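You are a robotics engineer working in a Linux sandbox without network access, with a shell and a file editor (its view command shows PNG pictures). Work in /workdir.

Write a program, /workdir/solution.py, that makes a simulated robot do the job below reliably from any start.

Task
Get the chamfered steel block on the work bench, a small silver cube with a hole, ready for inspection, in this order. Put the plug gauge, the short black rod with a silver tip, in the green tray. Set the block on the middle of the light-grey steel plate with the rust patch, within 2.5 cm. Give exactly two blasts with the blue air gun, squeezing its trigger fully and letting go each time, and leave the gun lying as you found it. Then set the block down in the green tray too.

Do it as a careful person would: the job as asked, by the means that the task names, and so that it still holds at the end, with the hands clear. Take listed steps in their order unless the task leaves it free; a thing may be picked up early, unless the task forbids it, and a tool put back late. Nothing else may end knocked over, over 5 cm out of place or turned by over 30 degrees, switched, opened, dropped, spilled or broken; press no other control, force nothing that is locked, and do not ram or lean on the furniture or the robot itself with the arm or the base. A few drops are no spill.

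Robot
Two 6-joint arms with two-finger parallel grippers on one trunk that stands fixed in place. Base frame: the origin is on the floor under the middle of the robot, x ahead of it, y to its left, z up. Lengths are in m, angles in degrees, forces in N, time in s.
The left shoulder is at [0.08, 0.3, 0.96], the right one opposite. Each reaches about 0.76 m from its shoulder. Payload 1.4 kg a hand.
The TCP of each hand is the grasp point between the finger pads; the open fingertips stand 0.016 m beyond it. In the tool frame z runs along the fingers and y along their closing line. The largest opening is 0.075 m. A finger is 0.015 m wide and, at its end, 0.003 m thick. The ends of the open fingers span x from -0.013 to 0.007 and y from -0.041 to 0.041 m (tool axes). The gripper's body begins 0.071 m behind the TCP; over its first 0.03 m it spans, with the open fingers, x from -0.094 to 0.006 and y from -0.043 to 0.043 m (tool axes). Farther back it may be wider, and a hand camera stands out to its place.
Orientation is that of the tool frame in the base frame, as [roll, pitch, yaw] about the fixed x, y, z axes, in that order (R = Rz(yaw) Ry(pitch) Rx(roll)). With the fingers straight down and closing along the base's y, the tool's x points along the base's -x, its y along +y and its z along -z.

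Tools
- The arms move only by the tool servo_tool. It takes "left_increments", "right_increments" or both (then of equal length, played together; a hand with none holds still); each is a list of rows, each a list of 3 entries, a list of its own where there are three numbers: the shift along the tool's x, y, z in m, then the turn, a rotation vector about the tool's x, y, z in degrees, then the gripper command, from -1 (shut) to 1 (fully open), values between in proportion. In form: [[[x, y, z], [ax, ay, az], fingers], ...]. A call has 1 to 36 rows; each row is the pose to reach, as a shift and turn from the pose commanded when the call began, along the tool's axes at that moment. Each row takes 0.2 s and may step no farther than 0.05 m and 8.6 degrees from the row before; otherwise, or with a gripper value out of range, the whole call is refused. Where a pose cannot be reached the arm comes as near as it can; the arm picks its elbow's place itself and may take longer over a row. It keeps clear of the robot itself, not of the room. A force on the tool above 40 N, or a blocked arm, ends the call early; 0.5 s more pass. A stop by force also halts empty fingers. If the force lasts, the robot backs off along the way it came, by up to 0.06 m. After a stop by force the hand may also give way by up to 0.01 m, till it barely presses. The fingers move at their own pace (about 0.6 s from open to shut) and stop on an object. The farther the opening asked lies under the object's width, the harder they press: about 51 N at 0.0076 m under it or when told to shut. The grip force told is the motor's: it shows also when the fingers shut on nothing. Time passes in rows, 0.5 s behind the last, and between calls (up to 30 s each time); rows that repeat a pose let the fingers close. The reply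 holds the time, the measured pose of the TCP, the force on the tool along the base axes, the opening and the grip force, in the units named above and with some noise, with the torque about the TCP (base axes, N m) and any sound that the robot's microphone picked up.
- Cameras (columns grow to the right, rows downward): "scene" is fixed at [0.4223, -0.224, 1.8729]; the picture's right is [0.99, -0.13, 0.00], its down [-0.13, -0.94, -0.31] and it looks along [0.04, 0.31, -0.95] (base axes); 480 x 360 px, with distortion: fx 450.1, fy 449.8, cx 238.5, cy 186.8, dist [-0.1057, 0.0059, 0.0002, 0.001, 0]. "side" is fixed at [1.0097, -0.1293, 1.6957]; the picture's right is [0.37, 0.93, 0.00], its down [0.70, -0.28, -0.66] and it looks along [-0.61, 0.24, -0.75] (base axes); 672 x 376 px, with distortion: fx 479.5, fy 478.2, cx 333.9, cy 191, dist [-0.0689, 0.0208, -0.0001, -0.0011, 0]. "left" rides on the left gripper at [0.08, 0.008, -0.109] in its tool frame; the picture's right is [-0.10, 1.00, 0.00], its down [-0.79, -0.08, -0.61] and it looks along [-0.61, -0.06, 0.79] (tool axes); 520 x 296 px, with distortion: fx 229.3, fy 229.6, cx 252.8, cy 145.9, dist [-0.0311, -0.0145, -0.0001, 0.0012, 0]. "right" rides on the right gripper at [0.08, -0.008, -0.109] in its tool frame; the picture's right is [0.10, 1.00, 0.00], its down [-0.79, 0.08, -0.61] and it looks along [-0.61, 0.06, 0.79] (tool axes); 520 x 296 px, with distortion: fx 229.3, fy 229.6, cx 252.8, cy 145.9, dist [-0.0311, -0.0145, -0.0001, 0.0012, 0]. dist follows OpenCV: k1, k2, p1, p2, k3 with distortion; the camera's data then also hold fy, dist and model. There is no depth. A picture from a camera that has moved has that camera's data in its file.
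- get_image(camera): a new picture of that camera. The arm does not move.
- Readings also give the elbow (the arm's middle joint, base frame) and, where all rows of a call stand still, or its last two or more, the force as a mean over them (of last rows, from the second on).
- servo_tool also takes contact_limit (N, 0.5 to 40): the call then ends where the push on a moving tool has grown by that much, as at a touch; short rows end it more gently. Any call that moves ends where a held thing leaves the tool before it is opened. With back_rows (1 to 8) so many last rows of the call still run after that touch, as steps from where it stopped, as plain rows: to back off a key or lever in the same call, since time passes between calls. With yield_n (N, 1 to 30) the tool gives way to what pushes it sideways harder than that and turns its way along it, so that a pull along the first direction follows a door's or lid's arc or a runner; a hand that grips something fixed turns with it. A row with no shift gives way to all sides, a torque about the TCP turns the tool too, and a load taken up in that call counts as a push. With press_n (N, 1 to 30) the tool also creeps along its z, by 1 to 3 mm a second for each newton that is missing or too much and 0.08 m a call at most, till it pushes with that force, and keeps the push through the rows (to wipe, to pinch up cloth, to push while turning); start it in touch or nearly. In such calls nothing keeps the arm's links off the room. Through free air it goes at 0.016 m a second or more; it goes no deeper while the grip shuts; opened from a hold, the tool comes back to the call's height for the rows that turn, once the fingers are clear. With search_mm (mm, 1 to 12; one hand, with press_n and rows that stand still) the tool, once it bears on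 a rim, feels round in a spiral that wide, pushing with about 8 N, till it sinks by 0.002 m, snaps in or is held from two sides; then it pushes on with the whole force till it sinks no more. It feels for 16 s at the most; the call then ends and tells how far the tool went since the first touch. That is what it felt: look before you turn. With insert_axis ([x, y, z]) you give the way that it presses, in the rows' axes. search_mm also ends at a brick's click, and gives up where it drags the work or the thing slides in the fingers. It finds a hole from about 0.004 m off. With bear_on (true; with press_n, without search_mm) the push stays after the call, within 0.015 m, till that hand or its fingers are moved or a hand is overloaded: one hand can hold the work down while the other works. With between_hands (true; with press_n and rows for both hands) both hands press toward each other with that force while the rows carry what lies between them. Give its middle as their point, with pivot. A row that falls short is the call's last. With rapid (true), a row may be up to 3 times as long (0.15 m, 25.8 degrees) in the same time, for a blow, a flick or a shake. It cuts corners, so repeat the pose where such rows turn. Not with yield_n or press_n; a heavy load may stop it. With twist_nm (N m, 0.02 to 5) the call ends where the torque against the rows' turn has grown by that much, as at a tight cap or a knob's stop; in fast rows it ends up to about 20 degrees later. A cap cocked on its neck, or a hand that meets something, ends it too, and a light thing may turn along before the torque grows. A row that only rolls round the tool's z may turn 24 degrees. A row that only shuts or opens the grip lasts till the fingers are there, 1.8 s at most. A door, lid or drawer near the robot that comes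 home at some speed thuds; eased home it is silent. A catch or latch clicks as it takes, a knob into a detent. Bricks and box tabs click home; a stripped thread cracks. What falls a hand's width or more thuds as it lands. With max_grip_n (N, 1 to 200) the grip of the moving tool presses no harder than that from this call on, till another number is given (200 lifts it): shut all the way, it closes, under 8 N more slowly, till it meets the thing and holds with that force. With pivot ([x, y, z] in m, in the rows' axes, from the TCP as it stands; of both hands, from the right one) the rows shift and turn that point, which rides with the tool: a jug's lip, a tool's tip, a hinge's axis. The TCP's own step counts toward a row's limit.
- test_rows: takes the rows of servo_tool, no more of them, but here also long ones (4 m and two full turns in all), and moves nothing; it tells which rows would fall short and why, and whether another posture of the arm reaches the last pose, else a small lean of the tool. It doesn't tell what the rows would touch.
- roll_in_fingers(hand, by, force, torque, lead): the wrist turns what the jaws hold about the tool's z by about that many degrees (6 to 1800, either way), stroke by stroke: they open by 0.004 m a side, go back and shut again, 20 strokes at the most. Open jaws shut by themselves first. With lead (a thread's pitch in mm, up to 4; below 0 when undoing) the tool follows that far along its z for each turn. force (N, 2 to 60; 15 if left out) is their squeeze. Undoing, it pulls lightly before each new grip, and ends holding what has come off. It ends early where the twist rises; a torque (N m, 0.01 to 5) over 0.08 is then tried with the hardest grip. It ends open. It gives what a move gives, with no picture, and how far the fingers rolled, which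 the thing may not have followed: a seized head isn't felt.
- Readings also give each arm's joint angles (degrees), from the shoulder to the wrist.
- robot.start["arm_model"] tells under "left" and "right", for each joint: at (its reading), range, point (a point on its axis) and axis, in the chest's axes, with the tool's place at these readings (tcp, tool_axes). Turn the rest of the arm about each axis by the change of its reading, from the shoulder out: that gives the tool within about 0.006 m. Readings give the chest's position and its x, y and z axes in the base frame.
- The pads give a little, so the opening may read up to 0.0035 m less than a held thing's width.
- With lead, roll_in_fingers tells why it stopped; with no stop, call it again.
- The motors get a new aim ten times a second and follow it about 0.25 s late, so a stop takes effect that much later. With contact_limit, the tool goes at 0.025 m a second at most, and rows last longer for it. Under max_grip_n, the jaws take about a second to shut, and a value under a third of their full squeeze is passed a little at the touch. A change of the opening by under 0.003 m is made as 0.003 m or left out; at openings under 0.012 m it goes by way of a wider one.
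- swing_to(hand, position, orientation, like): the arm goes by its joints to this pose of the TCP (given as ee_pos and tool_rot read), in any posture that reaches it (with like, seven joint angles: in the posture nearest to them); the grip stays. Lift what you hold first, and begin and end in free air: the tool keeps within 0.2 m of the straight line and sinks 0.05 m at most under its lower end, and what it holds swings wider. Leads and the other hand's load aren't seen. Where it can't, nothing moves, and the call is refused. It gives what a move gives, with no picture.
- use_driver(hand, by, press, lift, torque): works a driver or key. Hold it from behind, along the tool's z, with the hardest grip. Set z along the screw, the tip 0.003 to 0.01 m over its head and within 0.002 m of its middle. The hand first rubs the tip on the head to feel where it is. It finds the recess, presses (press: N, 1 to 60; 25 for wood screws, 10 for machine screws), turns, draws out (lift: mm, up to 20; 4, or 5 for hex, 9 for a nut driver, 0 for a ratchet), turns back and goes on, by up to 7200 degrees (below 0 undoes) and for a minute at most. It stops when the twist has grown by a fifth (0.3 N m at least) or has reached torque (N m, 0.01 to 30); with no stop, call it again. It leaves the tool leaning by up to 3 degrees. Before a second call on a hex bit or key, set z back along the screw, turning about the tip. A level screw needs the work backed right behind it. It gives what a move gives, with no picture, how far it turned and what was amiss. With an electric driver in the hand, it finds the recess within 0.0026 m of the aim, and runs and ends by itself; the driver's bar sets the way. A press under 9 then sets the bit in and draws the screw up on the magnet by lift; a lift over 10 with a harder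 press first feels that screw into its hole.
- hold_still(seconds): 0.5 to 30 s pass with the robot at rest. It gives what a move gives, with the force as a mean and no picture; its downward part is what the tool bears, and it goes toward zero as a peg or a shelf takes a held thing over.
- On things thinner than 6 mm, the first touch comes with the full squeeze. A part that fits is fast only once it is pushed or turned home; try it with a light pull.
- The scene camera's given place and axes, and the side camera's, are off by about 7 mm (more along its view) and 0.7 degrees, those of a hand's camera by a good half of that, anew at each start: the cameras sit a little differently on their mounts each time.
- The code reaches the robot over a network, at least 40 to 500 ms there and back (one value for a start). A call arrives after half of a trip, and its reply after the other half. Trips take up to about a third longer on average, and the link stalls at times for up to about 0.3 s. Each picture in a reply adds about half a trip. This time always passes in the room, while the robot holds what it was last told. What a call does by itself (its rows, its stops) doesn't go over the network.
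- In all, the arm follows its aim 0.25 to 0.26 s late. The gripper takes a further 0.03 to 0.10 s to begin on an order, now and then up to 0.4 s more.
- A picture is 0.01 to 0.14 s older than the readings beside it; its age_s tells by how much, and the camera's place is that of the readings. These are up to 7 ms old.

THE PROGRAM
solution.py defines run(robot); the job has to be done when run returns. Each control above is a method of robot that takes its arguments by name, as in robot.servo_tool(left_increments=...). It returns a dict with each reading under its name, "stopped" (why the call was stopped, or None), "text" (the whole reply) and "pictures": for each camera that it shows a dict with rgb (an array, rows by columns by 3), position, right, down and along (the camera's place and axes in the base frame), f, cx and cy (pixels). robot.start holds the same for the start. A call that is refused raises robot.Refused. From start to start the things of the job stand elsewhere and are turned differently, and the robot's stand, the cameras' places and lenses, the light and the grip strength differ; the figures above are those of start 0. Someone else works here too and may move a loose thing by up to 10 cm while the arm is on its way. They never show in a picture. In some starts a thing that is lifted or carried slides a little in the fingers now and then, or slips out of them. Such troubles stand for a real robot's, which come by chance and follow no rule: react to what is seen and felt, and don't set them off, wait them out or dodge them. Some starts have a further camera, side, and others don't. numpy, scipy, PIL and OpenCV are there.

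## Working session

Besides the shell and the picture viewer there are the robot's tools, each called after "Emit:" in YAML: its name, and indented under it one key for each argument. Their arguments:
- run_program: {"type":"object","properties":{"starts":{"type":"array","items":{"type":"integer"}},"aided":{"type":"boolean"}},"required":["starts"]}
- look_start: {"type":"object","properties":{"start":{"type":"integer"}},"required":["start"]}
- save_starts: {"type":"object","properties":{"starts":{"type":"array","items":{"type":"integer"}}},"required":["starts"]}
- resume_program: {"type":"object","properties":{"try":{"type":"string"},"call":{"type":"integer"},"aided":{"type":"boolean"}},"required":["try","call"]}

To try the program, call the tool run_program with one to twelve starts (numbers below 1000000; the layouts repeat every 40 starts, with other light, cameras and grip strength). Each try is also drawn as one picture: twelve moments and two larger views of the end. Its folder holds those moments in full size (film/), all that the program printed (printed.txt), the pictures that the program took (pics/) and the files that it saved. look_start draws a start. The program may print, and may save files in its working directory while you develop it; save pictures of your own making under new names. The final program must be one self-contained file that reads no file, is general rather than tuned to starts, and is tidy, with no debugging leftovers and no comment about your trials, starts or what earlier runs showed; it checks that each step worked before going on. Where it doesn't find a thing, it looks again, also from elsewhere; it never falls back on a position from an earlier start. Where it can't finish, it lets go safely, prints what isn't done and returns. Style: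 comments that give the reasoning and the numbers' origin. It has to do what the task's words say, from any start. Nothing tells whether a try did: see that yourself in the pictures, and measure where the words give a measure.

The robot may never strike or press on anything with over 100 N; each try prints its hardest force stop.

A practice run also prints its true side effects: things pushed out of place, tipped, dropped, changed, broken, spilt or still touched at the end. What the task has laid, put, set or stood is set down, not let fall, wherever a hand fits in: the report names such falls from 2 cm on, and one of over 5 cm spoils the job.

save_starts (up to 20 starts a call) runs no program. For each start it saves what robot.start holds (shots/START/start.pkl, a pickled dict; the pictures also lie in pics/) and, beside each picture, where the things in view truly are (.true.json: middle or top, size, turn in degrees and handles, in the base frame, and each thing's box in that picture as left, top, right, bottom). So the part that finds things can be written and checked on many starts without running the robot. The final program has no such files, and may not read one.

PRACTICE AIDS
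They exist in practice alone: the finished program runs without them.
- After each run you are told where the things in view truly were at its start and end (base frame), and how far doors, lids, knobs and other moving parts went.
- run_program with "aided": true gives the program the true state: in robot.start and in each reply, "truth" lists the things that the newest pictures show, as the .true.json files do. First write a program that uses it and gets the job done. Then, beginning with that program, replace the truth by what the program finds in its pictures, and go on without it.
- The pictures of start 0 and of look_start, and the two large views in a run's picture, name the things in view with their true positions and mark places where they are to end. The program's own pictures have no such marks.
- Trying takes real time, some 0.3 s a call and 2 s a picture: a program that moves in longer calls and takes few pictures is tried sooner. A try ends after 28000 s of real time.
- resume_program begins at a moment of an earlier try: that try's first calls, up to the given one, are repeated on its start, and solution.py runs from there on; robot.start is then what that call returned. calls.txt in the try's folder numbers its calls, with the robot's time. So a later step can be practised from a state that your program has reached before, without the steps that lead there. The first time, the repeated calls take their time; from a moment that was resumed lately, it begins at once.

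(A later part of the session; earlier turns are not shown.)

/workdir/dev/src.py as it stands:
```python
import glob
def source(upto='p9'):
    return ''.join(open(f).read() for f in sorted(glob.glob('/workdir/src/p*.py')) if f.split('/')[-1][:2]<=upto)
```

```bash
cd /workdir; cat src/p3_arm.py src/p4_hand.py
```

```text
# ---------------------------------------------------------------------------------------------
# The arm's geometry
# ---------------------------------------------------------------------------------------------

@dataclass
class Pose:
    """A place with its axes as columns, or an array of many."""
    at: np.ndarray
    axes: np.ndarray

    def __getitem__(self, index):
        return Pose(self.at[index], self.axes[index])

    def to_map(self, points):
        return self.at[..., None, :] + np.asarray(points, float) @ np.swapaxes(self.axes, -1, -2)

    def shifted(self, shift):
        return Pose(self.at + shift, self.axes)

    def backed(self, distance):
        """Drawn back along the fingers."""
        return self.shifted(-distance * self.axes[..., 2])

    def towards(self, other, share):
        turned = Rotation.from_rotvec(share * rotation_vector(other.axes @ self.axes.T)).as_matrix()
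        return Pose(self.at + share * (other.at - self.at), turned @ self.axes)

    def angle_to(self, other):
        return float(np.linalg.norm(rotation_vector(other.axes @ self.axes.T)))


def tool_axes(heading, tilt, roll=0.0):
    """Fingers tilted from straight down towards a heading; without roll they close level."""
    return turn(2, heading) @ turn(1, np.pi - np.asarray(tilt)) @ turn(2, roll)


class Linkage:
    """Closed-form kinematics, with the sizes taken from the robot's arm model.

    A turntable carries three links in an upright plane, and then a wrist that yaws and rolls.
    The six joints are counted so that all are 0 with the arm stretched straight up.
    """

    def __init__(self, start, side):
        model = start["arm_model"][side]
        points = np.array(model["point"]) + start["chest position"]
        turntable, shoulder, _, elbow, pitch, on_yaw_axis, on_roll_axis = points
        roll_axis = np.array(model["axis"][6])
        wrist = on_roll_axis + roll_axis * (roll_axis @ (on_yaw_axis - on_roll_axis))
        links = np.diff([shoulder, elbow, pitch, wrist], axis=0)
        self.lengths = np.linalg.norm(links, axis=1)
        self.base = np.array([*turntable[:2], shoulder[2]])
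        self.shoulder_offset = np.linalg.norm(shoulder - self.base)
        self.tool = np.array(model["tool_axes"]) @ (np.array(model["tcp"]) + start["chest position"] - wrist)
        # The forearm is cranked, so the elbow is straight at a reading above zero.
        crank = model["at"][3] * DEG - np.arccos(links[0] @ links[1] / (self.lengths[0] * self.lengths[1]))
        ranges = np.delete(np.array(model["range"]), 2, axis=0) * DEG
        self.ranges = ranges + np.array([0, 0, -crank, crank, -np.pi / 2, 0])[:, None]

    def forward(self, joints):
        leans = np.cumsum(joints[1:4])
        table = turn(2, joints[0])
        wrist = self.base + table @ [self.shoulder_offset + self.lengths @ np.sin(leans), 0,
                                     self.lengths @ np.cos(leans)]
        axes = table @ turn(1, leans[-1]) @ turn(0, joints[4]) @ turn(2, joints[5])
        return Pose(wrist + axes @ self.tool, axes)

    def inverse(self, pose, least_bend=0.0):
        """The joints, and how much reach is to spare with the elbow bent by `least_bend`.

        A pose beyond that reach is drawn in level, keeping its height and its axes.
        """
        wrist = pose.at - pose.axes @ self.tool - self.base
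        heading = np.arctan2(wrist[..., 1], wrist[..., 0])
        local = turn(2, -heading) @ pose.axes
        lean = np.arctan2(local[..., 0, 2], local[..., 2, 2]) % (2 * np.pi)
        yaw = -np.arcsin(local[..., 1, 2])
        roll = np.arctan2(local[..., 1, 0], local[..., 1, 1])
        upper, fore, short = self.lengths
        out = np.hypot(wrist[..., 0], wrist[..., 1]) - self.shoulder_offset - short * np.sin(lean)
        up = wrist[..., 2] - short * np.cos(lean)
        longest = upper ** 2 + fore ** 2 + 2 * upper * fore * np.cos(least_bend)
        spare = np.sqrt(np.maximum(longest - up ** 2, 0)) - out
        out = out + np.minimum(spare, 0)
        bend = np.arccos(np.clip((out ** 2 + up ** 2 - upper ** 2 - fore ** 2) / (2 * upper * fore), -1, 1))
        shoulder = np.arctan2(out, up) - np.arctan2(fore * np.sin(bend), upper + fore * np.cos(bend))
        return np.stack([heading, shoulder, bend, lean - shoulder - bend, yaw, roll], -1), spare

    def reachable(self, pose):
        """The nearest pose that the arm's controller takes without complaint."""
        joints, _ = self.inverse(pose, least_bend=10 * DEG)
        return self.forward(np.clip(joints, self.ranges[:, 0] + DEG, self.ranges[:, 1] - DEG))


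# The gripper in its tool frame. A finger's back lies this far behind its pad, from root to tip.
OPEN = 0.075
FINGER_Z = np.array([-66, -52, -46, -38, -30, -22, -15, -8, 0, 7, 14]) * MM
FINGER_BACK = np.array([23, 23, 20.2, 16.8, 13.5, 10.1, 7.1, 5.3, 4.0, 2.7, 1.5]) * MM
FINGER_FRONT = 0.007  # x of the face that is turned to the hand camera
FINGER_END = 0.016


def finger_corners(opening, side):
    """Points whose hull is one finger; it widens away from the camera towards its root."""
    return np.array([(x, side * (opening / 2 + y), z)
                     for z, back, far in [(FINGER_END, 0.002, -0.008), (-0.052, 0.023, -0.04), (-0.071, 0.023, -0.05)]
                     for x in (FINGER_FRONT, far) for y in (0, back)])


# ---------------------------------------------------------------------------------------------
# A hand that knows where it is
# ---------------------------------------------------------------------------------------------

def grain(grey, usable, fine):
    """The fine pattern of a picture with light and shade taken out, at even contrast."""
    usable = usable.astype(np.float32)

    def blurred(image, width):
        return (cv2.GaussianBlur(image * usable, (0, 0), width)
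                / np.maximum(cv2.GaussianBlur(usable, (0, 0), width), 1e-3))

    pattern = blurred(grey, fine) - blurred(grey, 7)
    return pattern / np.sqrt(blurred(pattern ** 2, 10) + 1e-4) * usable


def match_grain(view, rays, scene, things, reach, half):
    """Spots of the bench top, the pixels at which a hand's view shows them, and how surely.

    The scene picture is redrawn as the hand should see it. Patches of that, `half` pixels to
    each side, are then sought in the real view up to `reach` pixels away.
    """
    directions = rays @ view.axes.T
    per_drop = 1 / np.maximum(-directions[..., 2], 1e-3)
    ground = view.position + directions * (per_drop * (view.position[2] - BENCH))[..., None]
    bare, bare_in_scene = view.clear.copy(), scene.clear.copy()
    for thing in things:
        if thing.kind is TRAY:  # its stained floor serves as well as the bench
            inside = (abs(thing.to_own(ground)[..., :2]) < TRAY_OUTSIDE).all(-1)
            ground -= directions * (inside * per_drop * (TRAY_FLOOR - BENCH))[..., None]
        for part in thing.kind.solids:
            view.cover(bare, thing.to_map(part.vertices), 3)
            scene.cover(bare_in_scene, thing.to_map(part.vertices), 2)
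    in_scene = scene.project(ground)
    near = np.linalg.norm(ground - view.position, axis=2) < 0.8
    usable = near & (bare > 0) & (pick_pixels(bare_in_scene, in_scene) > 0)
    seen = cv2.copyMakeBorder(grain(view.grey, usable, 1.5), *[reach] * 4, cv2.BORDER_CONSTANT)
    drawn = grain(pick_pixels(scene.grey, in_scene), usable, 1.0)
    rows, columns = usable.shape
    matches = []
    for row, column in grid(np.arange(half, rows - half, 10), np.arange(half, columns - half, 10)):
        patch = np.s_[row - half:row + half + 1, column - half:column + half + 1]
        if not usable[row, column] or usable[patch].mean() < 0.8:
            continue
        area = seen[row - half:row + half + 1 + 2 * reach, column - half:column + half + 1 + 2 * reach]
        likeness = cv2.matchTemplate(area, drawn[patch], cv2.TM_CCOEFF_NORMED)
        _, best, _, (i, j) = cv2.minMaxLoc(likeness)
        if best > 0.4 and 0 < i < 2 * reach and 0 < j < 2 * reach:
            # A parabola through the peak and its neighbours gives fractions of a pixel.
            before, after = likeness[[j, j - 1], [i - 1, i]], likeness[[j, j + 1], [i + 1, i]]
            fraction = (before - after) / (2 * (before - 2 * best + after) - 1e-9)
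            matches.append([*ground[row, column], *(fraction + [column + i - reach, row + j - reach]), best])
    matches = np.reshape(matches, (-1, 6))
    return matches[:, :3], matches[:, 3:5], matches[:, 5]


class Hand:
    """One arm with its gripper and camera. It is given poses in the map's frame.

    The readings' error is kept as six joint offsets and a shift of the map, in a Kalman filter
    that each picture of the hand camera updates.
    """

    # At first: joints good to 2.5 degrees, and the map to the scene camera's 7 mm and 0.7 degrees
    # at 1 m. From one picture to the next, posture and load change the error by a tenth of that.
    FIRST_DOUBT = np.array([2.5 * DEG] * 6 + [0.014] * 3)
    DRIFT = FIRST_DOUBT / 10
    MOUNT_SHIFTS = grid(*[span(0.010, 0.001)] * 3)

    def __init__(self, robot, side):
        self.robot, self.side = robot, side
        self.linkage = Linkage(robot.start, side)
        self.errors = np.zeros(9)
        self.doubt = np.diag(self.FIRST_DOUBT ** 2)
        self.fingers = 1.0
        self.take(robot.start)
        self.aim, self.aim_is_guess = self.read, False
        camera = View(robot.start["pictures"][side])
        self.rays = camera.rays()
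        self.mount = Pose(self.read.axes.T @ (camera.position - self.read.at), self.read.axes.T @ camera.axes)
        self.mount_votes = np.zeros(len(self.MOUNT_SHIFTS))
        self.mount_shift = np.zeros(3)

    # Readings

    def take(self, reply):
        self.read = Pose(np.array(reply[f"{self.side}_ee_pos"], float),
                         Rotation.from_euler("xyz", reply[f"{self.side}_tool_rot"], degrees=True).as_matrix())
        self.opening = reply[f"{self.side}_opening"]
        self.reply = reply

    def in_map(self, read, errors):
        return self.linkage.forward(self.linkage.inverse(read)[0] + errors[:6]).shifted(errors[6:])

    def as_read(self, pose):
        joints, _ = self.linkage.inverse(pose.shifted(-self.errors[6:]))
        return self.linkage.forward(joints - self.errors[:6])

    @property
    def pose(self):
        return self.in_map(self.read, self.errors)

    # Looking

    def look(self, scene, things):
        """Take a picture and learn from it. Returns the view, placed in the map, and whether
        the bench was recognised in it."""
        self.take(self.robot.hold_still(seconds=0.6))
        return self.learn(View(self.robot.get_image(camera=self.side)["pictures"][self.side]), scene, things)

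    def learn(self, view, scene, things):
        axes = view.axes @ self.mount.axes.T
        read = Pose(view.position - axes @ self.mount.at, axes)
        if self.opening > OPEN - 0.003:
            self.find_fingers(view.placed(self.mount.at, self.mount.axes))
        on_tool = view.placed(self.mount.at + self.mount_shift, self.mount.axes)
        for side in (-1, 1):
            on_tool.cover(view.clear, finger_corners(self.opening, side), 3)
        on_tool.cover(view.clear, grid([0.006, -0.094], [-0.043, 0.043], [-0.1, -0.06]), 3)

        def placed(errors):
            pose = self.in_map(read, errors)
            return view.placed(pose.to_map([on_tool.position])[0], pose.axes @ on_tool.axes)

        known = self.find_self(placed, scene, things)
        return placed(self.errors), known

    def find_fingers(self, view):
        """The camera sits some millimetres off its given place; the open fingers' backs show it."""
        z = np.linspace(-0.058, 0.014, 37)
        for side in (-1, 1):
            back = side * (self.opening / 2 + np.interp(z, FINGER_Z, FINGER_BACK))
            points = np.column_stack([np.full_like(z, FINGER_FRONT), back, z])
            along = np.gradient(view.project(points) @ [1, 1j])
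            direction = field_direction("dark", -side * 1j * along)
            seen = pick_pixels(view.fields["dark"], view.project(points - self.MOUNT_SHIFTS[:, None]))
            self.mount_votes += (seen * direction).sum(-1).mean(-1)
        self.mount_shift = self.MOUNT_SHIFTS[self.mount_votes.argmax()]

    def find_self(self, placed, scene, things):
        """Fit the errors to ever closer matches of the bench's grain."""
        prior = np.linalg.inv(self.doubt + np.diag(self.DRIFT ** 2))
        errors = self.errors
        # 36 pixels cover 6 degrees and a centimetre. Once the errors are known, a third will do.
        lost = np.allclose(errors, 0)
        for reach, half, spread in [(36 if lost else 14, 20, 3.0), (8, 16, 1.0), (4, 14, 0.7), (3, 14, 0.7)]:
            spots, pixels, likeness = match_grain(placed(errors), self.rays, scene, things, reach, half)
            if len(spots) < 10:
                return False
            miss = pixels - placed(errors).project(spots)
            if reach > 8:  # a wide search gives many false matches: start from the largest flock
                apart = np.linalg.norm(miss - miss[:, None], axis=2)
                miss = miss - miss[(apart < 5).sum(1).argmax()]
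            for _ in range(8):
                expected = placed(errors).project(spots)
                slope = np.stack([placed(errors + step).project(spots) - expected
                                  for step in 1e-5 * np.eye(9)], -1) / 1e-5
                # Patches overlap and share their faults, so each counts as good to 2 pixels only.
                weight = (likeness / 2) ** 2 / (1 + (miss ** 2).sum(1) / spread ** 2)
                information = prior + np.einsum("n,nij,nik->jk", weight, slope, slope)
                pull = np.einsum("n,nij,ni->j", weight, slope, pixels - expected) + prior @ (self.errors - errors)
                errors = errors + np.linalg.solve(information, pull)
                miss = pixels - placed(errors).project(spots)
        self.count = (np.linalg.norm(miss, axis=1) < 1.5).sum()
        # Chance alone brings up to about 40 patches into line.
        if self.count < 50:
            return False
        self.errors, self.doubt = errors, np.linalg.inv(information)
        return True

    # Moving

    def drive(self, aims, **options):
        """Command these poses, one to a row. Returns why the robot stopped early, if it did."""
        while aims:
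            rows = [[(self.aim.axes.T @ (aim.at - self.aim.at)).tolist(),
                     (rotation_vector(self.aim.axes.T @ aim.axes) / DEG).tolist(), self.fingers]
                    for aim in aims[:36]]
            self.take(self.robot.servo_tool(**{f"{self.side}_increments": rows}, **options))
            if self.reply["stopped"]:
                self.aim, self.aim_is_guess = self.read, True
                return self.reply["stopped"]
            # A row that falls short is a call's last; the rest are sent again from there.
            short = re.search(r"out of reach.*?row (\d+)", self.reply["text"])
            done = int(short[1]) if short else len(rows)
            self.aim, aims = aims[done - 1], aims[done:]
        return None

    def steer(self, aims, **options):
        """Like drive, but the poses are kept within reach and cut into rows of legal length."""
        rows = [self.aim]
        for aim in map(self.linkage.reachable, aims):
            last = rows[-1]
            count = int(max(np.linalg.norm(aim.at - last.at) / 0.045, aim.angle_to(last) / (8 * DEG))) + 1
            rows += [last.towards(aim, piece / count) for piece in range(1, count + 1)]
        return self.drive(rows[1:], **options)

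    def move(self, *poses, speed=0.15):
        """Go through these poses on straight lines.

        The soft arm rests some way off its command. That lead is kept up, so that it is the
        hand which arrives at the pose, not the command.
        """
        lead_at, lead_axes = self.aim.at - self.read.at, self.read.axes.T @ self.aim.axes
        aims, last = [], self.pose
        for pose in poses:
            # Rows of 0.2 s, turning by 6 degrees at the most.
            count = int(max(np.linalg.norm(pose.at - last.at) / (0.2 * speed), last.angle_to(pose) / (6 * DEG))) + 1
            for piece in range(1, count + 1):
                read = self.as_read(last.towards(pose, piece / count))
                aims.append(Pose(read.at + lead_at, read.axes @ lead_axes))
            last = pose
        return self.steer(aims)

    def settle(self, pose, within=0.003, tries=4):
        """Take up what friction and load have left over."""
        for _ in range(tries):
            if np.linalg.norm(self.pose.at - pose.at) < within and self.pose.angle_to(pose) < 1.5 * DEG:
                break
            stopped = self.move(pose, speed=0.05)
            if stopped:
                return stopped
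        return None

    def rise(self, pose):
        """Go up to a pose. A load first has to bend the arm, by up to 3 cm, before it follows."""
        for _ in range(6):
            stopped = self.move(pose, speed=0.08) if self.pose.at[2] < pose.at[2] - 0.003 else None
            if stopped:
                return stopped
        return None

    @property
    def sag(self):
        """How far the hand hangs under its command; negative where it rests on something."""
        return self.aim.at[2] - self.read.at[2]

    def bear_down(self, pose, depth):
        """Sink towards a pose and past it, until the command lies `depth` under the resting hand."""
        for _ in range(14):
            before = self.pose.at[2]
            step = np.clip(self.sag + depth, 0.005, 0.012)
            stopped = self.move(pose.shifted(UP * (before - step - pose.at[2])), speed=0.04)
            if stopped or (self.sag < -depth and before - self.pose.at[2] < step / 2):
                return stopped
        return "nothing was felt under the hand"

    def relax(self):
        """Take the push off whatever the hand rests on."""
        self.steer([self.aim.towards(self.read, share) for share in (0.3, 0.6, 0.9)])

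    def set_fingers(self, opening):
        self.fingers = 2 * opening / OPEN - 1
        self.drive([self.aim])
        self.take(self.robot.hold_still(seconds=0.5))

    def posture(self, heading, radius, height, tilt):
        """A pose with the whole arm in one upright plane."""
        at = self.linkage.base + radius * np.array([np.cos(heading), np.sin(heading), 0])
        return Pose(np.array([at[0], at[1], height]), tool_axes(heading, tilt))

    def bearing(self, at):
        return np.arctan2(at[..., 1] - self.linkage.base[1], at[..., 0] - self.linkage.base[0])

    def park(self, swing=20 * DEG):
        """Up over the tallest things, and back beside the trunk, out of the scene camera's way."""
        parked = self.posture(swing if self.side == "left" else -swing, 0.30, 1.05, 15 * DEG)
        here = self.pose
        if np.linalg.norm(here.at - parked.at) > 0.04:
            self.move(here.shifted(UP * max(0.0, 1.01 - here.at[2])), parked)
        if self.aim_is_guess:  # folded up like this, the arm rests within 3 mm of its command
            self.aim, self.aim_is_guess = self.read, False
```

```bash
cd /workdir; cat src/p5_plan.py
```

```text
# ---------------------------------------------------------------------------------------------
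# Choosing poses
# ---------------------------------------------------------------------------------------------

APPROACH = 0.085  # a hand comes in along its fingers from this far; from there it sees what it is after

# The bench is nearly as high as the shoulders, so the farther a thing lies, the flatter the hand
# has to be. Beyond 58 degrees its camera would touch the bench.
TILTS = np.array([30, 35, 40, 44, 48, 52, 55, 58]) * DEG

BODY_POINTS = grid(np.linspace(-0.094, 0.006, 5), np.linspace(-0.043, 0.043, 5), [-0.071, -0.1, -0.13])
CAMERA_POINTS = grid(span(0.011, 0.011), span(0.011, 0.011), [-0.022, -0.011, 0])  # a cube behind its lens


def finger_points(opening, shut):
    """Points in the space that the fingers sweep between two openings, for one opening or many."""
    z, across, outward, side = grid(np.array([16, 10, 4, -3, -10, -25, -40, -55, -70]) * MM,
                                    [0, 0.5, 1], [0, 0.5, 1], [-1, 1]).T
    x = FINGER_FRONT + across * (np.interp(z, [-0.071, FINGER_END], [-0.05, -0.010]) - FINGER_FRONT)
    back = np.asarray(opening)[..., None] / 2 + np.interp(z, FINGER_Z, FINGER_BACK)
    return np.stack(np.broadcast_arrays(x, side * (shut / 2 + outward * (back - shut / 2)), z), -1)


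def body_room(hand, poses, things):
    """How near the gripper's body and camera come to the bench or to a thing."""
    points = poses.to_map(np.vstack([BODY_POINTS, hand.mount.to_map(CAMERA_POINTS)]))
    return np.min([points[..., 2] - BENCH] + [thing.distance(points) for thing in things], axis=0).min(-1)


def finger_room(poses, fingers, things, level):
    """How near the fingers come to whatever stands higher than the level that they work on."""
    points = poses.to_map(fingers)
    distances = [thing.distance(points) for thing in things if thing.top > level + MM]
    return np.min([np.ones(points.shape[:-1])] + distances, axis=0).min(-1)


def want(value, ample):
    """0 where a value is ample, rising to 1 as it runs out."""
    return (1 - np.minimum(value, ample) / ample) ** 2


def pose_costs(hand, poses, fingers, things, level, least_room=0.003):
    """Costs for being short of reach or of room; infinite for poses that can't be taken."""
    joints, spare = hand.linkage.inverse(poses.shifted(-hand.errors[6:]), 13 * DEG + max(hand.errors[2], 0))
    read, ranges = joints - hand.errors[:6], hand.linkage.ranges
    able = (spare > 0) & ((read > ranges[:, 0] + 6 * DEG) & (read < ranges[:, 1] - 6 * DEG)).all(-1)
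    costs = np.full(len(able), np.inf)
    if able.any():
        fingers = np.broadcast_to(fingers, (len(able),) + fingers.shape[-2:])[able]
        body = np.minimum(*[body_room(hand, poses[able].backed(back), things) for back in (0, 0.025)])
        tips = np.minimum(*[finger_room(poses[able].backed(back), fingers, things, level) for back in (0, 0.025)])
        # The hand gets to within about 4 mm of a pose.
        costs[able] = np.where((body > 0.005) & (tips > least_room),
                               want(spare[able], 0.025) + 4 * want(np.minimum(body, tips), 0.02)
                               + 10 * want(tips, 0.006), np.inf)
    return costs


def tip_drop(tilt):
    """How far the fingertips' lowest corner lies under the TCP."""
    return FINGER_END * np.cos(tilt) + FINGER_FRONT * np.sin(tilt)


def ahead(heading):
    return np.stack([np.cos(heading), np.sin(heading), np.zeros_like(heading)], -1)


def grasp_poses(at, heading, tilt, short, height):
    """The TCP lies `short` before a point and `height` above it."""
    offset = UP * np.asarray(height)[..., None] - ahead(heading) * np.asarray(short)[..., None]
    return Pose(at + offset, tool_axes(heading, tilt))


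def grasps(thing):
    """Poses and openings for taking the block or the gauge, with their costs.

    Either one turns into line with the closing fingers, so these may come a little askew.
    """
    if thing.kind is BLOCK:
        side, askew, tilt, short, height, opening = grid(
            np.arange(4) * np.pi / 2, span(16 * DEG, 8 * DEG), TILTS, [0.004, 0.009, 0.014],
            [0.008, 0.012, 0.016, 0.020, 0.024], [OPEN, 0.060]).T
        poses = grasp_poses(thing.vertices.mean(0), thing.yaw + side + askew, tilt, short, height)
        slack = (opening - abs(poses.axes[..., 1] @ (thing.vertices - thing.vertices.mean(0)).T).max(1) * 2) / 2
        costs = (askew / (14 * DEG)) ** 2 + ((short - 0.004) / 0.009) ** 2 + ((height - 0.008) / 0.007) ** 2
    else:
        # Best by the handle near the rod's middle; in a narrow place by an end, or off its axis.
        side, askew, tilt, along, aside, opening = grid(
            [0, np.pi], span(24 * DEG, 6 * DEG), TILTS, [-0.012, -0.034, 0.034],
            span(0.003, 0.003), [0.055, 0.034, 0.025, 0.018]).T
        at = thing.to_map(np.column_stack([along, aside, 0 * along]))
        poses = grasp_poses(at, thing.yaw + side + askew, tilt, 0.006, tip_drop(tilt) + 0.002)
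        slack = opening / 2 - np.where(along > 0, 0.006, 0.009) - abs(aside) - 0.012 * abs(np.sin(askew))
        costs = (askew / (18 * DEG)) ** 2 + 2 * (abs(along) > 0.02) + 100 * abs(aside)
    costs = costs + ((tilt - TILTS[0]) / 0.4) ** 2 + 4 * want(slack, 0.014) + 10 * want(slack, 0.005)
    return poses[slack > 0], opening[slack > 0], costs[slack > 0]


def release_opening(kind):
    return kind.width + 0.022


def carried(pose, thing, spot, swing):
    """Where a hand that has taken a thing at this pose must go to turn it and put it on a spot."""
    hold = pose.axes.T @ (thing.foot - pose.at) * [1, 0, 1]  # the fingers draw it into their middle
    axes = turn(2, swing) @ pose.axes
    return Pose(spot - axes @ hold, axes)


def places(hand, kind, target, things):
    """Spots and headings at which a thing may be set down on the plate or in the tray, with costs."""
    if target.kind is PLATE:
        spots = grid(span(0.008, 0.004), span(0.008, 0.004), [PLATE_TOP - BENCH])
        costs = (np.linalg.norm(spots[:, :2], axis=1) / 0.007) ** 2
    else:
        spots = grid(span(0.09, 0.015), span(0.06, 0.015), [TRAY_FLOOR - BENCH])
        # The side by the plate is the shorter way, and keeps the hand off the vice on the other side.
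        plate = next(thing for thing in things if thing.kind is PLATE)
        costs = 5 * np.linalg.norm(target.to_map(spots) - plate.at, axis=1)
    index, swing = grid(np.arange(len(spots)), span(40 * DEG, 10 * DEG)).T
    spots, costs = target.to_map(spots)[index.astype(int)], costs[index.astype(int)]
    headings = hand.bearing(spots) + swing
    rim = Pose(spots, turn(2, headings)).to_map(kind.solids[0].vertices * [1, 1, 0] + 0.005 * UP)
    rim = np.concatenate([rim, (rim + np.roll(rim, 1, 1)) / 2], 1)
    room = np.min([thing.distance(rim).min(-1) for thing in things if thing.kind is not PLATE], axis=0)
    costs = np.where(room > 0.012, costs + 2 * want(room, 0.035) + 0.3 * swing ** 2, np.inf)
    return spots, headings, costs


@dataclass
class Plan:
    cost: float
    hand: Hand
    grasp: Pose
    opening: float
    spot: np.ndarray   # where the middle of the thing's underside is to go
    swing: float       # by how much the hand turns it on the way


def plan_transfer(hands, thing, target, things, keep_free=None):
    """The best way to take a thing to the target, well away from the spot `keep_free`, or None.

    The hand keeps its tilt on the way, so that the thing lands as flat as it lay.
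    """
    others = [other for other in things if other.kind is not thing.kind]
    poses, openings, grasp_costs = grasps(thing)
    tilts = np.arccos(-poses.axes[:, 2, 2])
    closing = finger_points(openings, np.where(thing.kind is BLOCK, BLOCK.width, 0.012))
    releasing = finger_points(release_opening(thing.kind), thing.kind.width)
    # Beside the gauge the tapered fingers may wedge themselves in: it is light and gives way.
    least_room = 0.003 if thing.kind is BLOCK else -0.003
    plans = []
    for hand in hands:
        costs = grasp_costs + pose_costs(hand, poses, closing, others, thing.at[2], least_room)
        spots, headings, spot_costs = places(hand, thing.kind, target, others)
        if keep_free is not None:
            spot_costs = spot_costs + 30 * want(np.linalg.norm(spots - keep_free, axis=1), 0.10)
        if target.kind is PLATE:
            # The hand on the tray's side has to take it up again, so leave it square to that hand.
            tray = next(other for other in others if other.kind is TRAY)
            next_hand = min(hands, key=lambda other: np.linalg.norm(other.linkage.base - tray.at))
            askew = wrap(headings - next_hand.bearing(spots), np.pi / 2 if thing.kind is BLOCK else np.pi)
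            spot_costs = spot_costs + 3 * askew ** 2
        for tilt in TILTS:
            best = np.where(np.isclose(tilts, tilt), costs, np.inf).argmin()
            if costs[best] + spot_costs.min() >= min([plan.cost for plan in plans], default=np.inf):
                continue
            swings = headings - np.arctan2(*poses.axes[best, 1::-1, 2])
            totals = costs[best] + spot_costs + pose_costs(
                hand, carried(poses[best], thing, spots, swings), releasing, others, spots[0, 2])
            place = totals.argmin()
            if np.isfinite(totals[place]):
                plans.append(Plan(totals[place], hand, poses[best], openings[best], spots[place], swings[place]))
    return min(plans, key=lambda plan: plan.cost, default=None)


def carrying_poses(hand, thing, taken, placed, things):
    """The ends of the lowest level path that clears everything by 15 mm.

    The lower a thing is carried, the less far it falls if it slips.
    """
    path = [taken.towards(placed, share) for share in np.linspace(0, 1, 50)]
    path = Pose(np.array([pose.at for pose in path]), np.array([pose.axes for pose in path]))
    track = path.at * [1, 1, 0] + BENCH * UP
    passed = [other.top for other in things if other.distance(track).min() < 0.06]
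    height = max(passed + [thing.foot[2]]) + taken.at[2] - thing.foot[2] + 0.015
    while body_room(hand, Pose(track + (height - BENCH) * UP, path.axes), things).min() < 0.015:
        height += 0.003
    return [pose.shifted(UP * (height - pose.at[2])) for pose in (taken, placed)]


def plan_drag(hands, block, things):
    """For a block that no hand can grip where it lies: a hand, its pose, and the way to draw it.

    Rolled on its side, with its camera out of the way, a hand can lie flatter and so reach farther.
    The tip of its lower finger then presses on the middle of the block's top.
    """
    hand = min(hands, key=lambda other: np.linalg.norm(other.linkage.base - block.at))
    side, swing, tilt = grid([-1, 1], span(16 * DEG, 8 * DEG), np.arange(60, 81, 2) * DEG).T
    axes = tool_axes(hand.bearing(block.at) + swing, tilt, -side * 70 * DEG)
    tips = np.column_stack([FINGER_FRONT + 0 * side, side * (OPEN / 2 + 0.002), 0.015 + 0 * side])
    poses = Pose(block.to_map(UP * BLOCK.height) - np.einsum("nij,nj->ni", axes, tips), axes)
    fingers = finger_points(OPEN, OPEN)
    costs = pose_costs(hand, poses, fingers, things, BENCH) + ((tilt - 60 * DEG) / (14 * DEG)) ** 2 + swing ** 2
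    pose = poses[costs.argmin()]
    heading, length = grid(hand.bearing(block.at) + span(105 * DEG, 15 * DEG), [0.02, 0.035, 0.05]).T
    ways = -ahead(heading) * length[:, None]
    rim = np.vstack([block.vertices, (block.vertices + np.roll(block.vertices, 1, 0)) / 2])
    swept = rim + np.linspace(0, 1, 6)[:, None, None, None] * ways[:, None]
    room = np.min([thing.distance(swept).min(-1) for thing in things], axis=0)
    # At 0.62 m from the turntable, with 35 mm free all round, the block is easy to grip.
    too_far = np.maximum(np.linalg.norm((block.at + ways - hand.linkage.base)[:, :2], axis=1) - 0.62, 0)
    way_costs = (150 * too_far + 6 * want(room[-1], 0.035) + 10 * length
                 + pose_costs(hand, Pose(pose.at + ways, np.tile(pose.axes, (len(ways), 1, 1))), fingers, things, BENCH))
    way_costs[room.min(0) < np.minimum(room[0], 0.006) - MM] = np.inf
    return (hand, pose, ways[way_costs.argmin()]) if np.isfinite(costs.min() + way_costs.min()) else None


def plan_squeeze(hands, gun, things):
    """The hand and pose for pinching trigger and handle of the gun where it lies, or None.

    The fingers close near the trigger's end, where it has the most leverage. The trigger stays
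    flat against its finger, so the gun ends up unturned if that comes at the trigger's own angle.
    """
    askew, tilt = grid(np.array([-18, -12, -6, 0, 6]) * DEG, TILTS).T
    poses = grasp_poses(gun.to_map([0.061, 0.009, 0]), gun.yaw + 37 * DEG + askew, tilt, 0.004, tip_drop(tilt) + 0.003)
    others = [other for other in things if other is not gun]
    choices = []
    for hand in hands:
        costs = (pose_costs(hand, poses, finger_points(OPEN, 0.04), others, BENCH)
                 + 4 * want(body_room(hand, poses, [gun]), 0.02) + (askew / (6 * DEG)) ** 2 + ((tilt - TILTS[0]) / 0.4) ** 2)
        choices += [(cost, hand, poses[index]) for index, cost in enumerate(costs) if np.isfinite(cost)]
    return min(choices, key=lambda choice: choice[0])[1:] if choices else None
```

```bash
cd /workdir; cat src/p6_job.py; cat dev/build.py dev/log.py dev/drop.py
```

```text
# ---------------------------------------------------------------------------------------------
# The job
# ---------------------------------------------------------------------------------------------

class Upset(Exception):
    """A step didn't go as planned. It is begun again after a fresh look."""


def unhindered(stopped):
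    if stopped:
        raise Upset(stopped)


class Job:
    KINDS = (PLATE, TRAY, GUN, GAUGE, BLOCK)  # what may lie underneath is found first
    TRAVEL = BENCH + 0.13                     # an empty hand passes over the vice at this height

    def __init__(self, robot):
        self.robot = robot
        self.hands = [Hand(robot, side) for side in ("left", "right")]
        self.scene = None
        self.things = {}
        self.doubted = None  # the thing that last seemed to have been moved
        self.blasts = 0

    def all_but(self, kind=None):
        return [thing for thing in self.things.values() if thing.kind is not kind]

    # Finding things

    def scene_view(self):
        return View(self.robot.get_image(camera="scene")["pictures"]["scene"])

    def fit(self, view, thing):
        if thing.kind in (BLOCK, GAUGE):
            supports = [self.things[kind] for kind in self.KINDS[:self.KINDS.index(thing.kind)] if kind in self.things]
            for _ in range(2):  # if it lies higher than thought, it is nearer along the line of sight
                level, sight = thing.at[2], view.position - thing.at
                thing = rested(thing, supports)
                thing = refine(view, replace(thing, at=thing.at + sight * [1, 1, 0] * (thing.at[2] - level) / sight[2]))
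            return thing
        return refine(view, thing)

    def find(self, view, kind):
        """Look for a thing where it was last, and then everywhere."""
        last = self.things.get(kind)
        fits = [self.fit(view, last)] if last else []
        if not fits or fits[0].score < max(kind.least, last.score - 0.08):
            fits += [self.fit(view, guess) for guess in likely_places(view, kind)]
        best = max(fits, key=lambda fit: fit.score)
        if best.score >= kind.least:
            self.things[kind] = best
        return best.score >= kind.least

    def survey(self):
        """Draw the hands back and find all things in a new picture."""
        for swing in (20 * DEG, 50 * DEG):
            for hand in self.hands:
                hand.park(swing)
            self.scene = self.scene_view()
            missing = [kind for kind in self.KINDS if not self.find(self.scene, kind)]
            if not missing:
                return
        raise Unfinished(f"the {missing[0].name} is nowhere to be seen")

    def calibrate(self, hand):
        """From here the hand camera sees a wide stretch of bench."""
        for swing in np.array([0, 15, -15, 30, -30]) * DEG:
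            hand.move(hand.posture(hand.bearing(self.things[PLATE].at) + swing, 0.5, BENCH + 0.14, 35 * DEG))
            if hand.look(self.scene, self.all_but())[1]:
                return hand.park()
        raise Unfinished(f"the {hand.side} hand doesn't recognise the bench")

    def confirm(self, hand, thing):
        """Check that a thing is still where the hand is heading.

        A steep hand sees the thing well but may hide it from the scene camera; a flat one sees
        little more than its side, but leaves it in view from above.
        """
        view, _ = hand.look(self.scene, self.all_but())
        fit = best_fit(view, thing, 0.012, 0.001, span(8 * DEG, 2 * DEG))
        if fit.score > 0.52 and gap(fit, thing) < 0.009:
            return
        fit = refine(self.scene_view(), thing)
        if fit.score > 0.75 * thing.score and gap(fit, thing) < 0.004:
            return
        # If the last alarm turned out false, it is merely hard to see from here.
        if not (self.doubted and self.doubted.kind is thing.kind and gap(self.doubted, thing) < 0.004):
            self.doubted = thing
            raise Upset(f"the {thing.kind.name} isn't where it was")

    # Steps

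    def come_to(self, hand, pose, thing, opening=OPEN):
        """Bring the hand to a pose by a thing. The last stretch goes one way only, since the
        joints' friction throws the hand off by up to a centimetre whenever they turn back."""
        hover = pose.backed(APPROACH)
        unhindered(hand.move(hover.shifted(UP * max(self.TRAVEL - hover.at[2], 0.02))))
        for back in (APPROACH, 0.04):
            unhindered(hand.move(pose.backed(back), speed=0.1))
            self.confirm(hand, thing)
        if opening < OPEN:
            hand.set_fingers(opening)
        for back in (0.022, 0.010, 0):
            unhindered(hand.move(pose.backed(back), speed=0.05))
        unhindered(hand.settle(pose, within=0.004, tries=2))

    def withdraw(self, hand):
        """Leave the way the hand came, and open it."""
        away = hand.pose.backed(0.04).shifted(0.02 * UP)
        hand.move(away, speed=0.08)
        hand.rise(away)
        if hand.fingers < 1:
            hand.set_fingers(OPEN)

    def let_go(self, hand, kind):
        """Open the fingers, but first set down what they may still hold."""
        if hand.fingers == -1:
            if hand.opening > 0.008:
                hand.bear_down(hand.pose, 0.014)
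                hand.relax()
            hand.set_fingers(min(max(release_opening(kind), hand.opening + 0.015), OPEN))

    def carry(self, plan, thing):
        hand = plan.hand
        self.come_to(hand, plan.grasp, thing, plan.opening)
        hand.set_fingers(0)
        # The gauge's tip is 5 mm thinner than its handle; a leaning block is up to 14 mm wider.
        if not -0.009 < hand.opening - thing.kind.width < (0.016 if thing.kind is BLOCK else 0.004):
            raise Upset(f"the fingers didn't close on the {thing.kind.name}")
        placed = carried(hand.pose, thing, plan.spot, plan.swing)
        start, end = carrying_poses(hand, thing, hand.pose, placed, self.all_but(thing.kind))
        unhindered(hand.rise(start))
        unhindered(hand.move(end))
        unhindered(hand.settle(end, within=0.012))
        unhindered(hand.move(placed.shifted(0.008 * UP), speed=0.05))
        self.things[thing.kind] = replace(thing, at=plan.spot, yaw=thing.yaw + plan.swing)
        unhindered(hand.bear_down(placed, 0.012))
        hand.relax()
        hand.set_fingers(min(max(release_opening(thing.kind), hand.opening + 0.015), OPEN))

    def drag(self, hand, pose, way):
        """Draw the block along the bench with one fingertip on its top."""
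        self.come_to(hand, pose.shifted(0.012 * UP), self.things[BLOCK])
        unhindered(hand.bear_down(pose, 0.045))
        pressed = hand.pose
        count = int(np.linalg.norm(way) / 0.012) + 1
        for piece in range(1, count + 1):
            unhindered(hand.move(pressed.shifted(way * piece / count), speed=0.03))
            if hand.pose.at[2] < pressed.at[2] - 0.005:  # the finger is sliding over the edge
                break
        hand.relax()

    def put(self, kind, target):
        drags = 0
        for _ in range(10):
            if self.rests(kind, target):
                return
            thing = self.things[kind]
            plan = plan_transfer(self.hands, thing, self.things[target], self.all_but(),
                                 self.block_spot() if kind is GAUGE else None)
            if not plan and target is TRAY and not self.rests(kind, PLATE):  # the other hand may pass it on
                plan = plan_transfer(self.hands, thing, self.things[PLATE], self.all_but())
            pull = None
            if kind is BLOCK and thing.at[2] < TRAY_FLOOR and (not plan or (plan.cost > 7 and drags < 3)):
                pull = plan_drag(self.hands, thing, self.all_but(BLOCK))
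            if not plan and not pull:
                raise Unfinished(f"no hand can take the {kind.name} to the {target.name}")
            hand = pull[0] if pull else plan.hand
            try:
                if pull:
                    drags += 1
                    self.drag(*pull)
                else:
                    self.carry(plan, thing)
            except Upset as upset:
                print(f"Looking again: {upset}")
            self.let_go(hand, kind)
            self.withdraw(hand)
            self.survey()
        if not self.rests(kind, target):
            raise Unfinished(f"the {kind.name} won't stay on the {target.name}")

    def block_spot(self):
        """Where in the tray the block will best be set down."""
        hand = min(self.hands, key=lambda hand: np.linalg.norm(hand.linkage.base - self.things[TRAY].at))
        at = self.things[PLATE].to_map([0, 0, PLATE.height])
        plan = plan_transfer(self.hands, Thing(BLOCK, at, hand.bearing(at)), self.things[TRAY], self.all_but(GAUGE))
        return plan.spot if plan else None

    def rests(self, kind, target):
        thing, under = self.things[kind], self.things[target]
        if target is PLATE:
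            return gap(thing, under) < 0.017
        return thing.at[2] < TRAY_FLOOR + MM and (abs(under.to_own(thing.vertices)[:, :2]) < TRAY_OUTSIDE).all()

    def blow(self):
        for _ in range(4):
            plan = plan_squeeze(self.hands, self.things[GUN], self.all_but())
            if not plan:
                raise Unfinished("no hand can get at the air gun's trigger")
            hand, pose = plan
            try:
                self.come_to(hand, pose, self.things[GUN])
                while self.blasts < 2:
                    hand.set_fingers(0)
                    hand.set_fingers(OPEN)
                    self.blasts += 1
            except Upset as upset:
                print(f"Looking again: {upset}")
            self.withdraw(hand)
            self.survey()
            if self.blasts == 2:
                return
        raise Unfinished("the air gun's trigger can't be squeezed")

    def do(self):
        self.survey()
        for hand in self.hands:
            self.calibrate(hand)
        self.put(GAUGE, TRAY)
        self.put(BLOCK, PLATE)
        self.blow()
        self.put(BLOCK, TRAY)


def run(robot):
    job = Job(robot)
    try:
        job.do()
    except Unfinished as why:
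        print("Not done:", why)
import sys
from src import source
open('/workdir/solution.py','w').write(source(sys.argv[2] if len(sys.argv)>2 else 'p4')+open(sys.argv[1]).read() if len(sys.argv)>1 else source())


# ---- dev logging
np.set_printoptions(suppress=True,linewidth=200)
_log=open('log.txt','w')
def L(*a): print(*a,file=_log,flush=True)
def _st(h):
    p=h.pose
    return f"{h.side[0]} t{h.reply['t']:.1f} at {(p.at*1000).round(1)} tilt {np.arccos(-p.axes[2,2])/DEG:.1f} lead {((h.aim.at-h.read.at)*1000).round(0)} op {h.opening*1000:.1f} {h.reply.get('stopped') or ''}{' OUT' if 'out of reach' in h.reply.get('text','') else ''}"
def _wrap(cls,name,post):
    f=getattr(cls,name)
    def g(self,*a,**k):
        try: r=f(self,*a,**k)
        except (Upset,Unfinished) as e:
            L('!!',name,e); raise
        post(self,r,*a,**k); return r
    setattr(cls,name,g)
def _txt(h):
    t=h.reply['text']; m=re.findall(r'[^\n]*(?:sound|hear|hiss|thud|click)[^\n]*',t)
    return ' '.join(m)[:200]
_wrap(Hand,'move',lambda h,r,*p,**k:L('  move',_st(h),'err',((h.pose.at-p[-1].at)*1000).round(1),f'{h.pose.angle_to(p[-1])/DEG:.1f}'))
_wrap(Hand,'drive',lambda h,r,*p,**k:_txt(h) and L('  SOUND',_txt(h)))
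_wrap(Hand,'set_fingers',lambda h,r,o:L(' fingers',o,_st(h),h.reply[h.side+'_grip_force'],_txt(h)))
_wrap(Hand,'bear_down',lambda h,r,p,d:L(' down',_st(h),'dz %.1f'%((h.pose.at[2]-p.at[2])*1000)))
_look=Hand.look
def _l(h,*a,**k):
    b=h.pose; h.count=0; r=_look(h,*a,**k); L(' look',r[1],h.count,((h.pose.at-b.at)*1000).round(1),h.mount_shift*1000); return r
Hand.look=_l
def _th(t): return f"{t.kind.name} {(t.at*1000).round(0)} {t.yaw/DEG:.0f} s{t.score:.2f}"+(f" lean{np.arccos(t.lean[2,2])/DEG:.0f}" if t.lean[2,2]<.999 else "")
_wrap(Job,'survey',lambda j,r:L('SURVEY',' | '.join(_th(t) for t in j.things.values())))
_bf=best_fit
def best_fit(view,thing,reach,*a):
    f=_bf(view,thing,reach,*a)
    if reach>.01: L(' fit',thing.kind.name,((f.at-thing.at)*1000).round(1),f'{(f.yaw-thing.yaw)/DEG:.0f} s{f.score:.2f}')
    return f
_pt=plan_transfer
def plan_transfer(hands,thing,target,*a):
    p=_pt(hands,thing,target,*a)
    L('PLAN',thing.kind.name,target.kind.name,p and f"{p.hand.side} cost {p.cost:.1f} tilt {np.arccos(-p.grasp.axes[2,2])/DEG:.0f} grasp {((p.grasp.at-thing.at)*1000).round(0)} spot {(target.to_own(p.spot)*1000).round(0)} swing {wrap(p.swing)/DEG:.0f} open {p.opening*1000:.0f}")
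    return p
_pd=plan_drag
def plan_drag(*a):
    p=_pd(*a); L('DRAG',p and f"{p[0].side} tilt {np.arccos(-p[1].axes[2,2])/DEG:.0f} xz {p[1].axes[:,0].round(2)} way {(p[2]*1000).round(0)}"); return p
_ps=plan_squeeze
def plan_squeeze(hands,gun,*a):
    p=_ps(hands,gun,*a); L('GUN',p and f"{p[0].side} tilt {np.arccos(-p[1].axes[2,2])/DEG:.0f} head {wrap(np.arctan2(p[1].axes[1,2],p[1].axes[0,2])-gun.yaw)/DEG:.0f}"); return p

# ---- practice harness: let things fall on the way, to get pictures of how they land
import pickle
_rng=None; _drops={}
_cp=carrying_poses
def carrying_poses(hand,thing,taken,placed,things):
    global _rng
    if _rng is None: _rng=np.random.default_rng(int(hand.robot.start['pictures']['scene']['rgb'].sum()))
    start,end=_cp(hand,thing,taken,placed,things)
    plate=next(t for t in things if t.kind is PLATE)
    key=(thing.kind.name,placed.at[2]-(taken.at[2]-thing.foot[2])>.91)
    if key in _drops: return start,end
    _drops[key]=1
    y=abs(np.array([plate.to_own(thing.at+(placed.at-taken.at)*u)[1] for u in np.linspace(0,1,100)]))
    want_y=_rng.uniform(.052,.072) if key[1] else _rng.uniform(.052,.082)
    u=np.abs(y-want_y).argmin()/99
    hand.rise(start); hand.move(start.towards(end,u)); hand.set_fingers(min(hand.opening+.012,OPEN)); hand.fingers=-1; hand.opening=0
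    L('DROP',key,round(want_y*1000))
    raise Upset('practice drop')
_sv=Job.scene_view; _n=[0]
def _scene_view(j):
    r=j.robot.get_image(camera='scene'); v=View(r['pictures']['scene']); _n[0]+=1
    tr=[t for t in r.get('truth',[]) if 'centre' in t and t['name'] in('plug gauge','chamfered steel block','steel plate','green tray','air blow gun')]
    pickle.dump(dict(pic=r['pictures']['scene'],truth=tr,things={k.name:(t.at,t.yaw,t.score) for k,t in j.things.items()},hand=[h.pose.at for h in j.hands]),open(f'scene{_n[0]:02d}.pkl','wb'))
    L('TRUTH',' | '.join(f"{t['name'][-5:]} {(np.array(t['centre'])*1000).round()} {t['yaw']} tilt {t.get('tilt')}" for t in tr if t['name'][-5:] in('gauge','block','plate')))
    return v
Job.scene_view=_scene_view
```

```bash
cd /workdir/dev; python3 build.py; cat src.py rep.py z.py mont.py common.py; ls ../runs | tail -30; ls ../runs/013_start0 ../runs/013_start0/*/ | head -80
```

```text
import glob
def source(upto='p9'):
    return ''.join(open(f).read() for f in sorted(glob.glob('/workdir/src/p*.py')) if f.split('/')[-1][:2]<=upto)
"""short digest of runs: python3 rep.py first [last]"""
import sys,glob,re
a=int(sys.argv[1]); b=int(sys.argv[2]) if len(sys.argv)>2 else 9999
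for d in sorted(glob.glob('/workdir/runs/*_start*'),key=lambda d:int(d.split('/')[-1].split('_')[0])):
    n=int(d.split('/')[-1].split('_')[0])
    if not a<=n<=b: continue
    try: Ls=open(d+'/log.txt').read().splitlines()
    except OSError: print(d,'no log'); continue
    o=[]; gun=[]
    for l in Ls:
        l=l.strip()
        if l.startswith('PLAN'):
            m=re.match(r'PLAN (\w+).* (\w+) (left|right) cost (\S+) tilt (\d+)',l)
            o.append(f'[{m[1][0]}>{m[2][0]} {m[3][0]} c{m[4]} t{m[5]}]' if m else '[NONE]')
        elif l.startswith(('DRAG','GUN')): o.append('['+l+']')
        elif l.startswith('!!'): o.append(l[:90])
        elif l.startswith('look False'): o.append('LOOKFAIL')
        elif l.startswith('fit'): o.append(re.search(r's(\d\.\d+)',l)[1])
        elif l.startswith('fingers 0 '): o.append('op'+re.search(r'op (\S+)',l)[1])
        elif l.startswith('down'): o.append('dz'+l.split('dz ')[1])
        elif l.startswith('SOUND'): o.append('<'+l[13:30]+'>')
        elif l.startswith('SURVEY'):
            m=re.search(r'air gun \[(.*?)\] (\S+)',l); gun.append(m[2])
    print(d.split('/')[-1],' '.join(o),'gunyaw',gun[:1],gun[-1:])
import sys,glob,pickle
from src import source
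exec(source('p2'))
I=[]
for d in sys.argv[1:]:
  last=None
  for f in sorted(glob.glob(f'/workdir/runs/{d}/scene*.pkl')):
    D=pickle.load(open(f,'rb')); T={t['name'][-5:]:t for t in D['truth']}
    if max(np.hypot(h[0]-.34,abs(h[1])-.4) for h in D['hand'])>.05: continue
    for n in('gauge','block'):
        if n in T and last and n in last and np.linalg.norm(np.subtract(T[n]['centre'],last[n]['centre']))>.01:
            y=T[n]['centre'][1]-T['plate']['centre'][1]
            if .03<abs(y)<.125:
                v=View(D['pic']); c=v.project(np.array(T[n]['centre'])); K=4
                im=cv2.warpAffine(v.rgb,np.array([[K,0,130-K*c[0]],[0,K,130-K*c[1]]]),(260,260),flags=cv2.INTER_CUBIC)[...,::-1].copy()
                cv2.putText(im,f"{d[9:]}/{f[-6:-4]} t{T[n]['tilt']} z{T[n]['centre'][2]}",(3,14),0,.5,(0,255,255),1); I.append(im)
    last=T
while len(I)%6: I.append(I[0]*0)
cv2.imwrite('/workdir/dev/o.png',np.vstack([np.hstack(I[i:i+6]) for i in range(0,len(I),6)]))
import sys,glob,cv2,numpy as np
d=sys.argv[1]; pat=sys.argv[2] if len(sys.argv)>2 else '*'; cols=int(sys.argv[3]) if len(sys.argv)>3 else 3
F=[f for f in sorted(glob.glob(f'/workdir/runs/{d}/pics/{pat}.png')) if '/000_' not in f]
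if len(sys.argv)>5: F=F[int(sys.argv[4]):int(sys.argv[5])]
I=[]
for f in F:
    im=cv2.imread(f)
    if 'left' in f or 'right' in f: im=im[::-1,::-1]
    im=cv2.resize(im,(520,296)).copy(); cv2.putText(im,f.split('/')[-1][:-4],(5,18),0,.6,(0,255,255),2); I.append(im)
while len(I)%cols: I.append(I[0]*0)
cv2.imwrite('/workdir/dev/o.png',np.vstack([np.hstack(I[i:i+cols]) for i in range(0,len(I),cols)]))
import pickle, json, numpy as np, cv2
from PIL import Image
def load(s):
    d=pickle.load(open(f'/workdir/shots/{s}/start.pkl','rb'))
    T={}
    for c in d['pictures']:
        for t in json.load(open(f'/workdir/shots/{s}/pics/000_{c}.true.json'))['things']:
            if 'top' in t: continue
            T[t['name']]=t
    return d,T
def project(p,X):
    X=np.asarray(X,float)
    R=np.array([p['right'],p['down'],p['along']])
    c=(X-np.asarray(p['position']))@R.T
    x=c[...,0]/c[...,2]; y=c[...,1]/c[...,2]
    k1,k2,p1,p2,k3=p['dist']
    r2=x*x+y*y
    g=1+k1*r2+k2*r2*r2+k3*r2**3
    xd=x*g+2*p1*x*y+p2*(r2+2*x*x); yd=y*g+p1*(r2+2*y*y)+2*p2*x*y
    return np.stack([p['f']*xd+p['cx'],p['fy']*yd+p['cy']],-1)
def ortho(p,c,half,res,z):
    n=int(2*half/res)
    u=(np.arange(n)-n/2+.5)*res
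    X=np.stack([c[0]-u[:,None]+0*u[None],c[1]-u[None]+0*u[:,None],np.full((n,n),z)],-1)
    uv=project(p,X).astype(np.float32)
    return cv2.remap(p['rgb'],uv[...,0],uv[...,1],cv2.INTER_CUBIC)
005_start29
006_start0
006_start12
006_start29
006_start41
006_start42
006_start43
006_start45
006_start46
007_start29
008_start29
009_start29
010_start29
011_start0
012_start1
012_start10
012_start11
012_start2
012_start3
012_start5
012_start6
012_start7
012_start8
012_start9
013_start0
013_start11
013_start13
013_start3
013_start5
013_start8
../runs/013_start0:
calls.txt
film
film.png
log.txt
pics
printed.txt
scene01.pkl
scene02.pkl
scene03.pkl
scene04.pkl
scene05.pkl
solution.py

../runs/013_start0/film/:
00_0s.png
01_5s.png
02_29s.png
03_51s.png
04_62s.png
05_74s.png
06_86s.png
07_95s.png
08_107s.png
09_128s.png
10_136s.png
11_137s.png

../runs/013_start0/pics/:
000_left.json
000_left.png
000_right.json
000_right.png
000_scene.json
000_scene.png
000_side.json
000_side.png
004_scene.json
004_scene.png
008_left.json
008_left.png
013_right.json
013_right.png
020_left.json
020_left.png
024_left.json
024_left.png
049_scene.json
049_scene.png
053_scene.json
053_scene.png
058_right.json
058_right.png
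062_right.json
062_right.png
085_scene.json
085_scene.png
089_scene.json
089_scene.png
```

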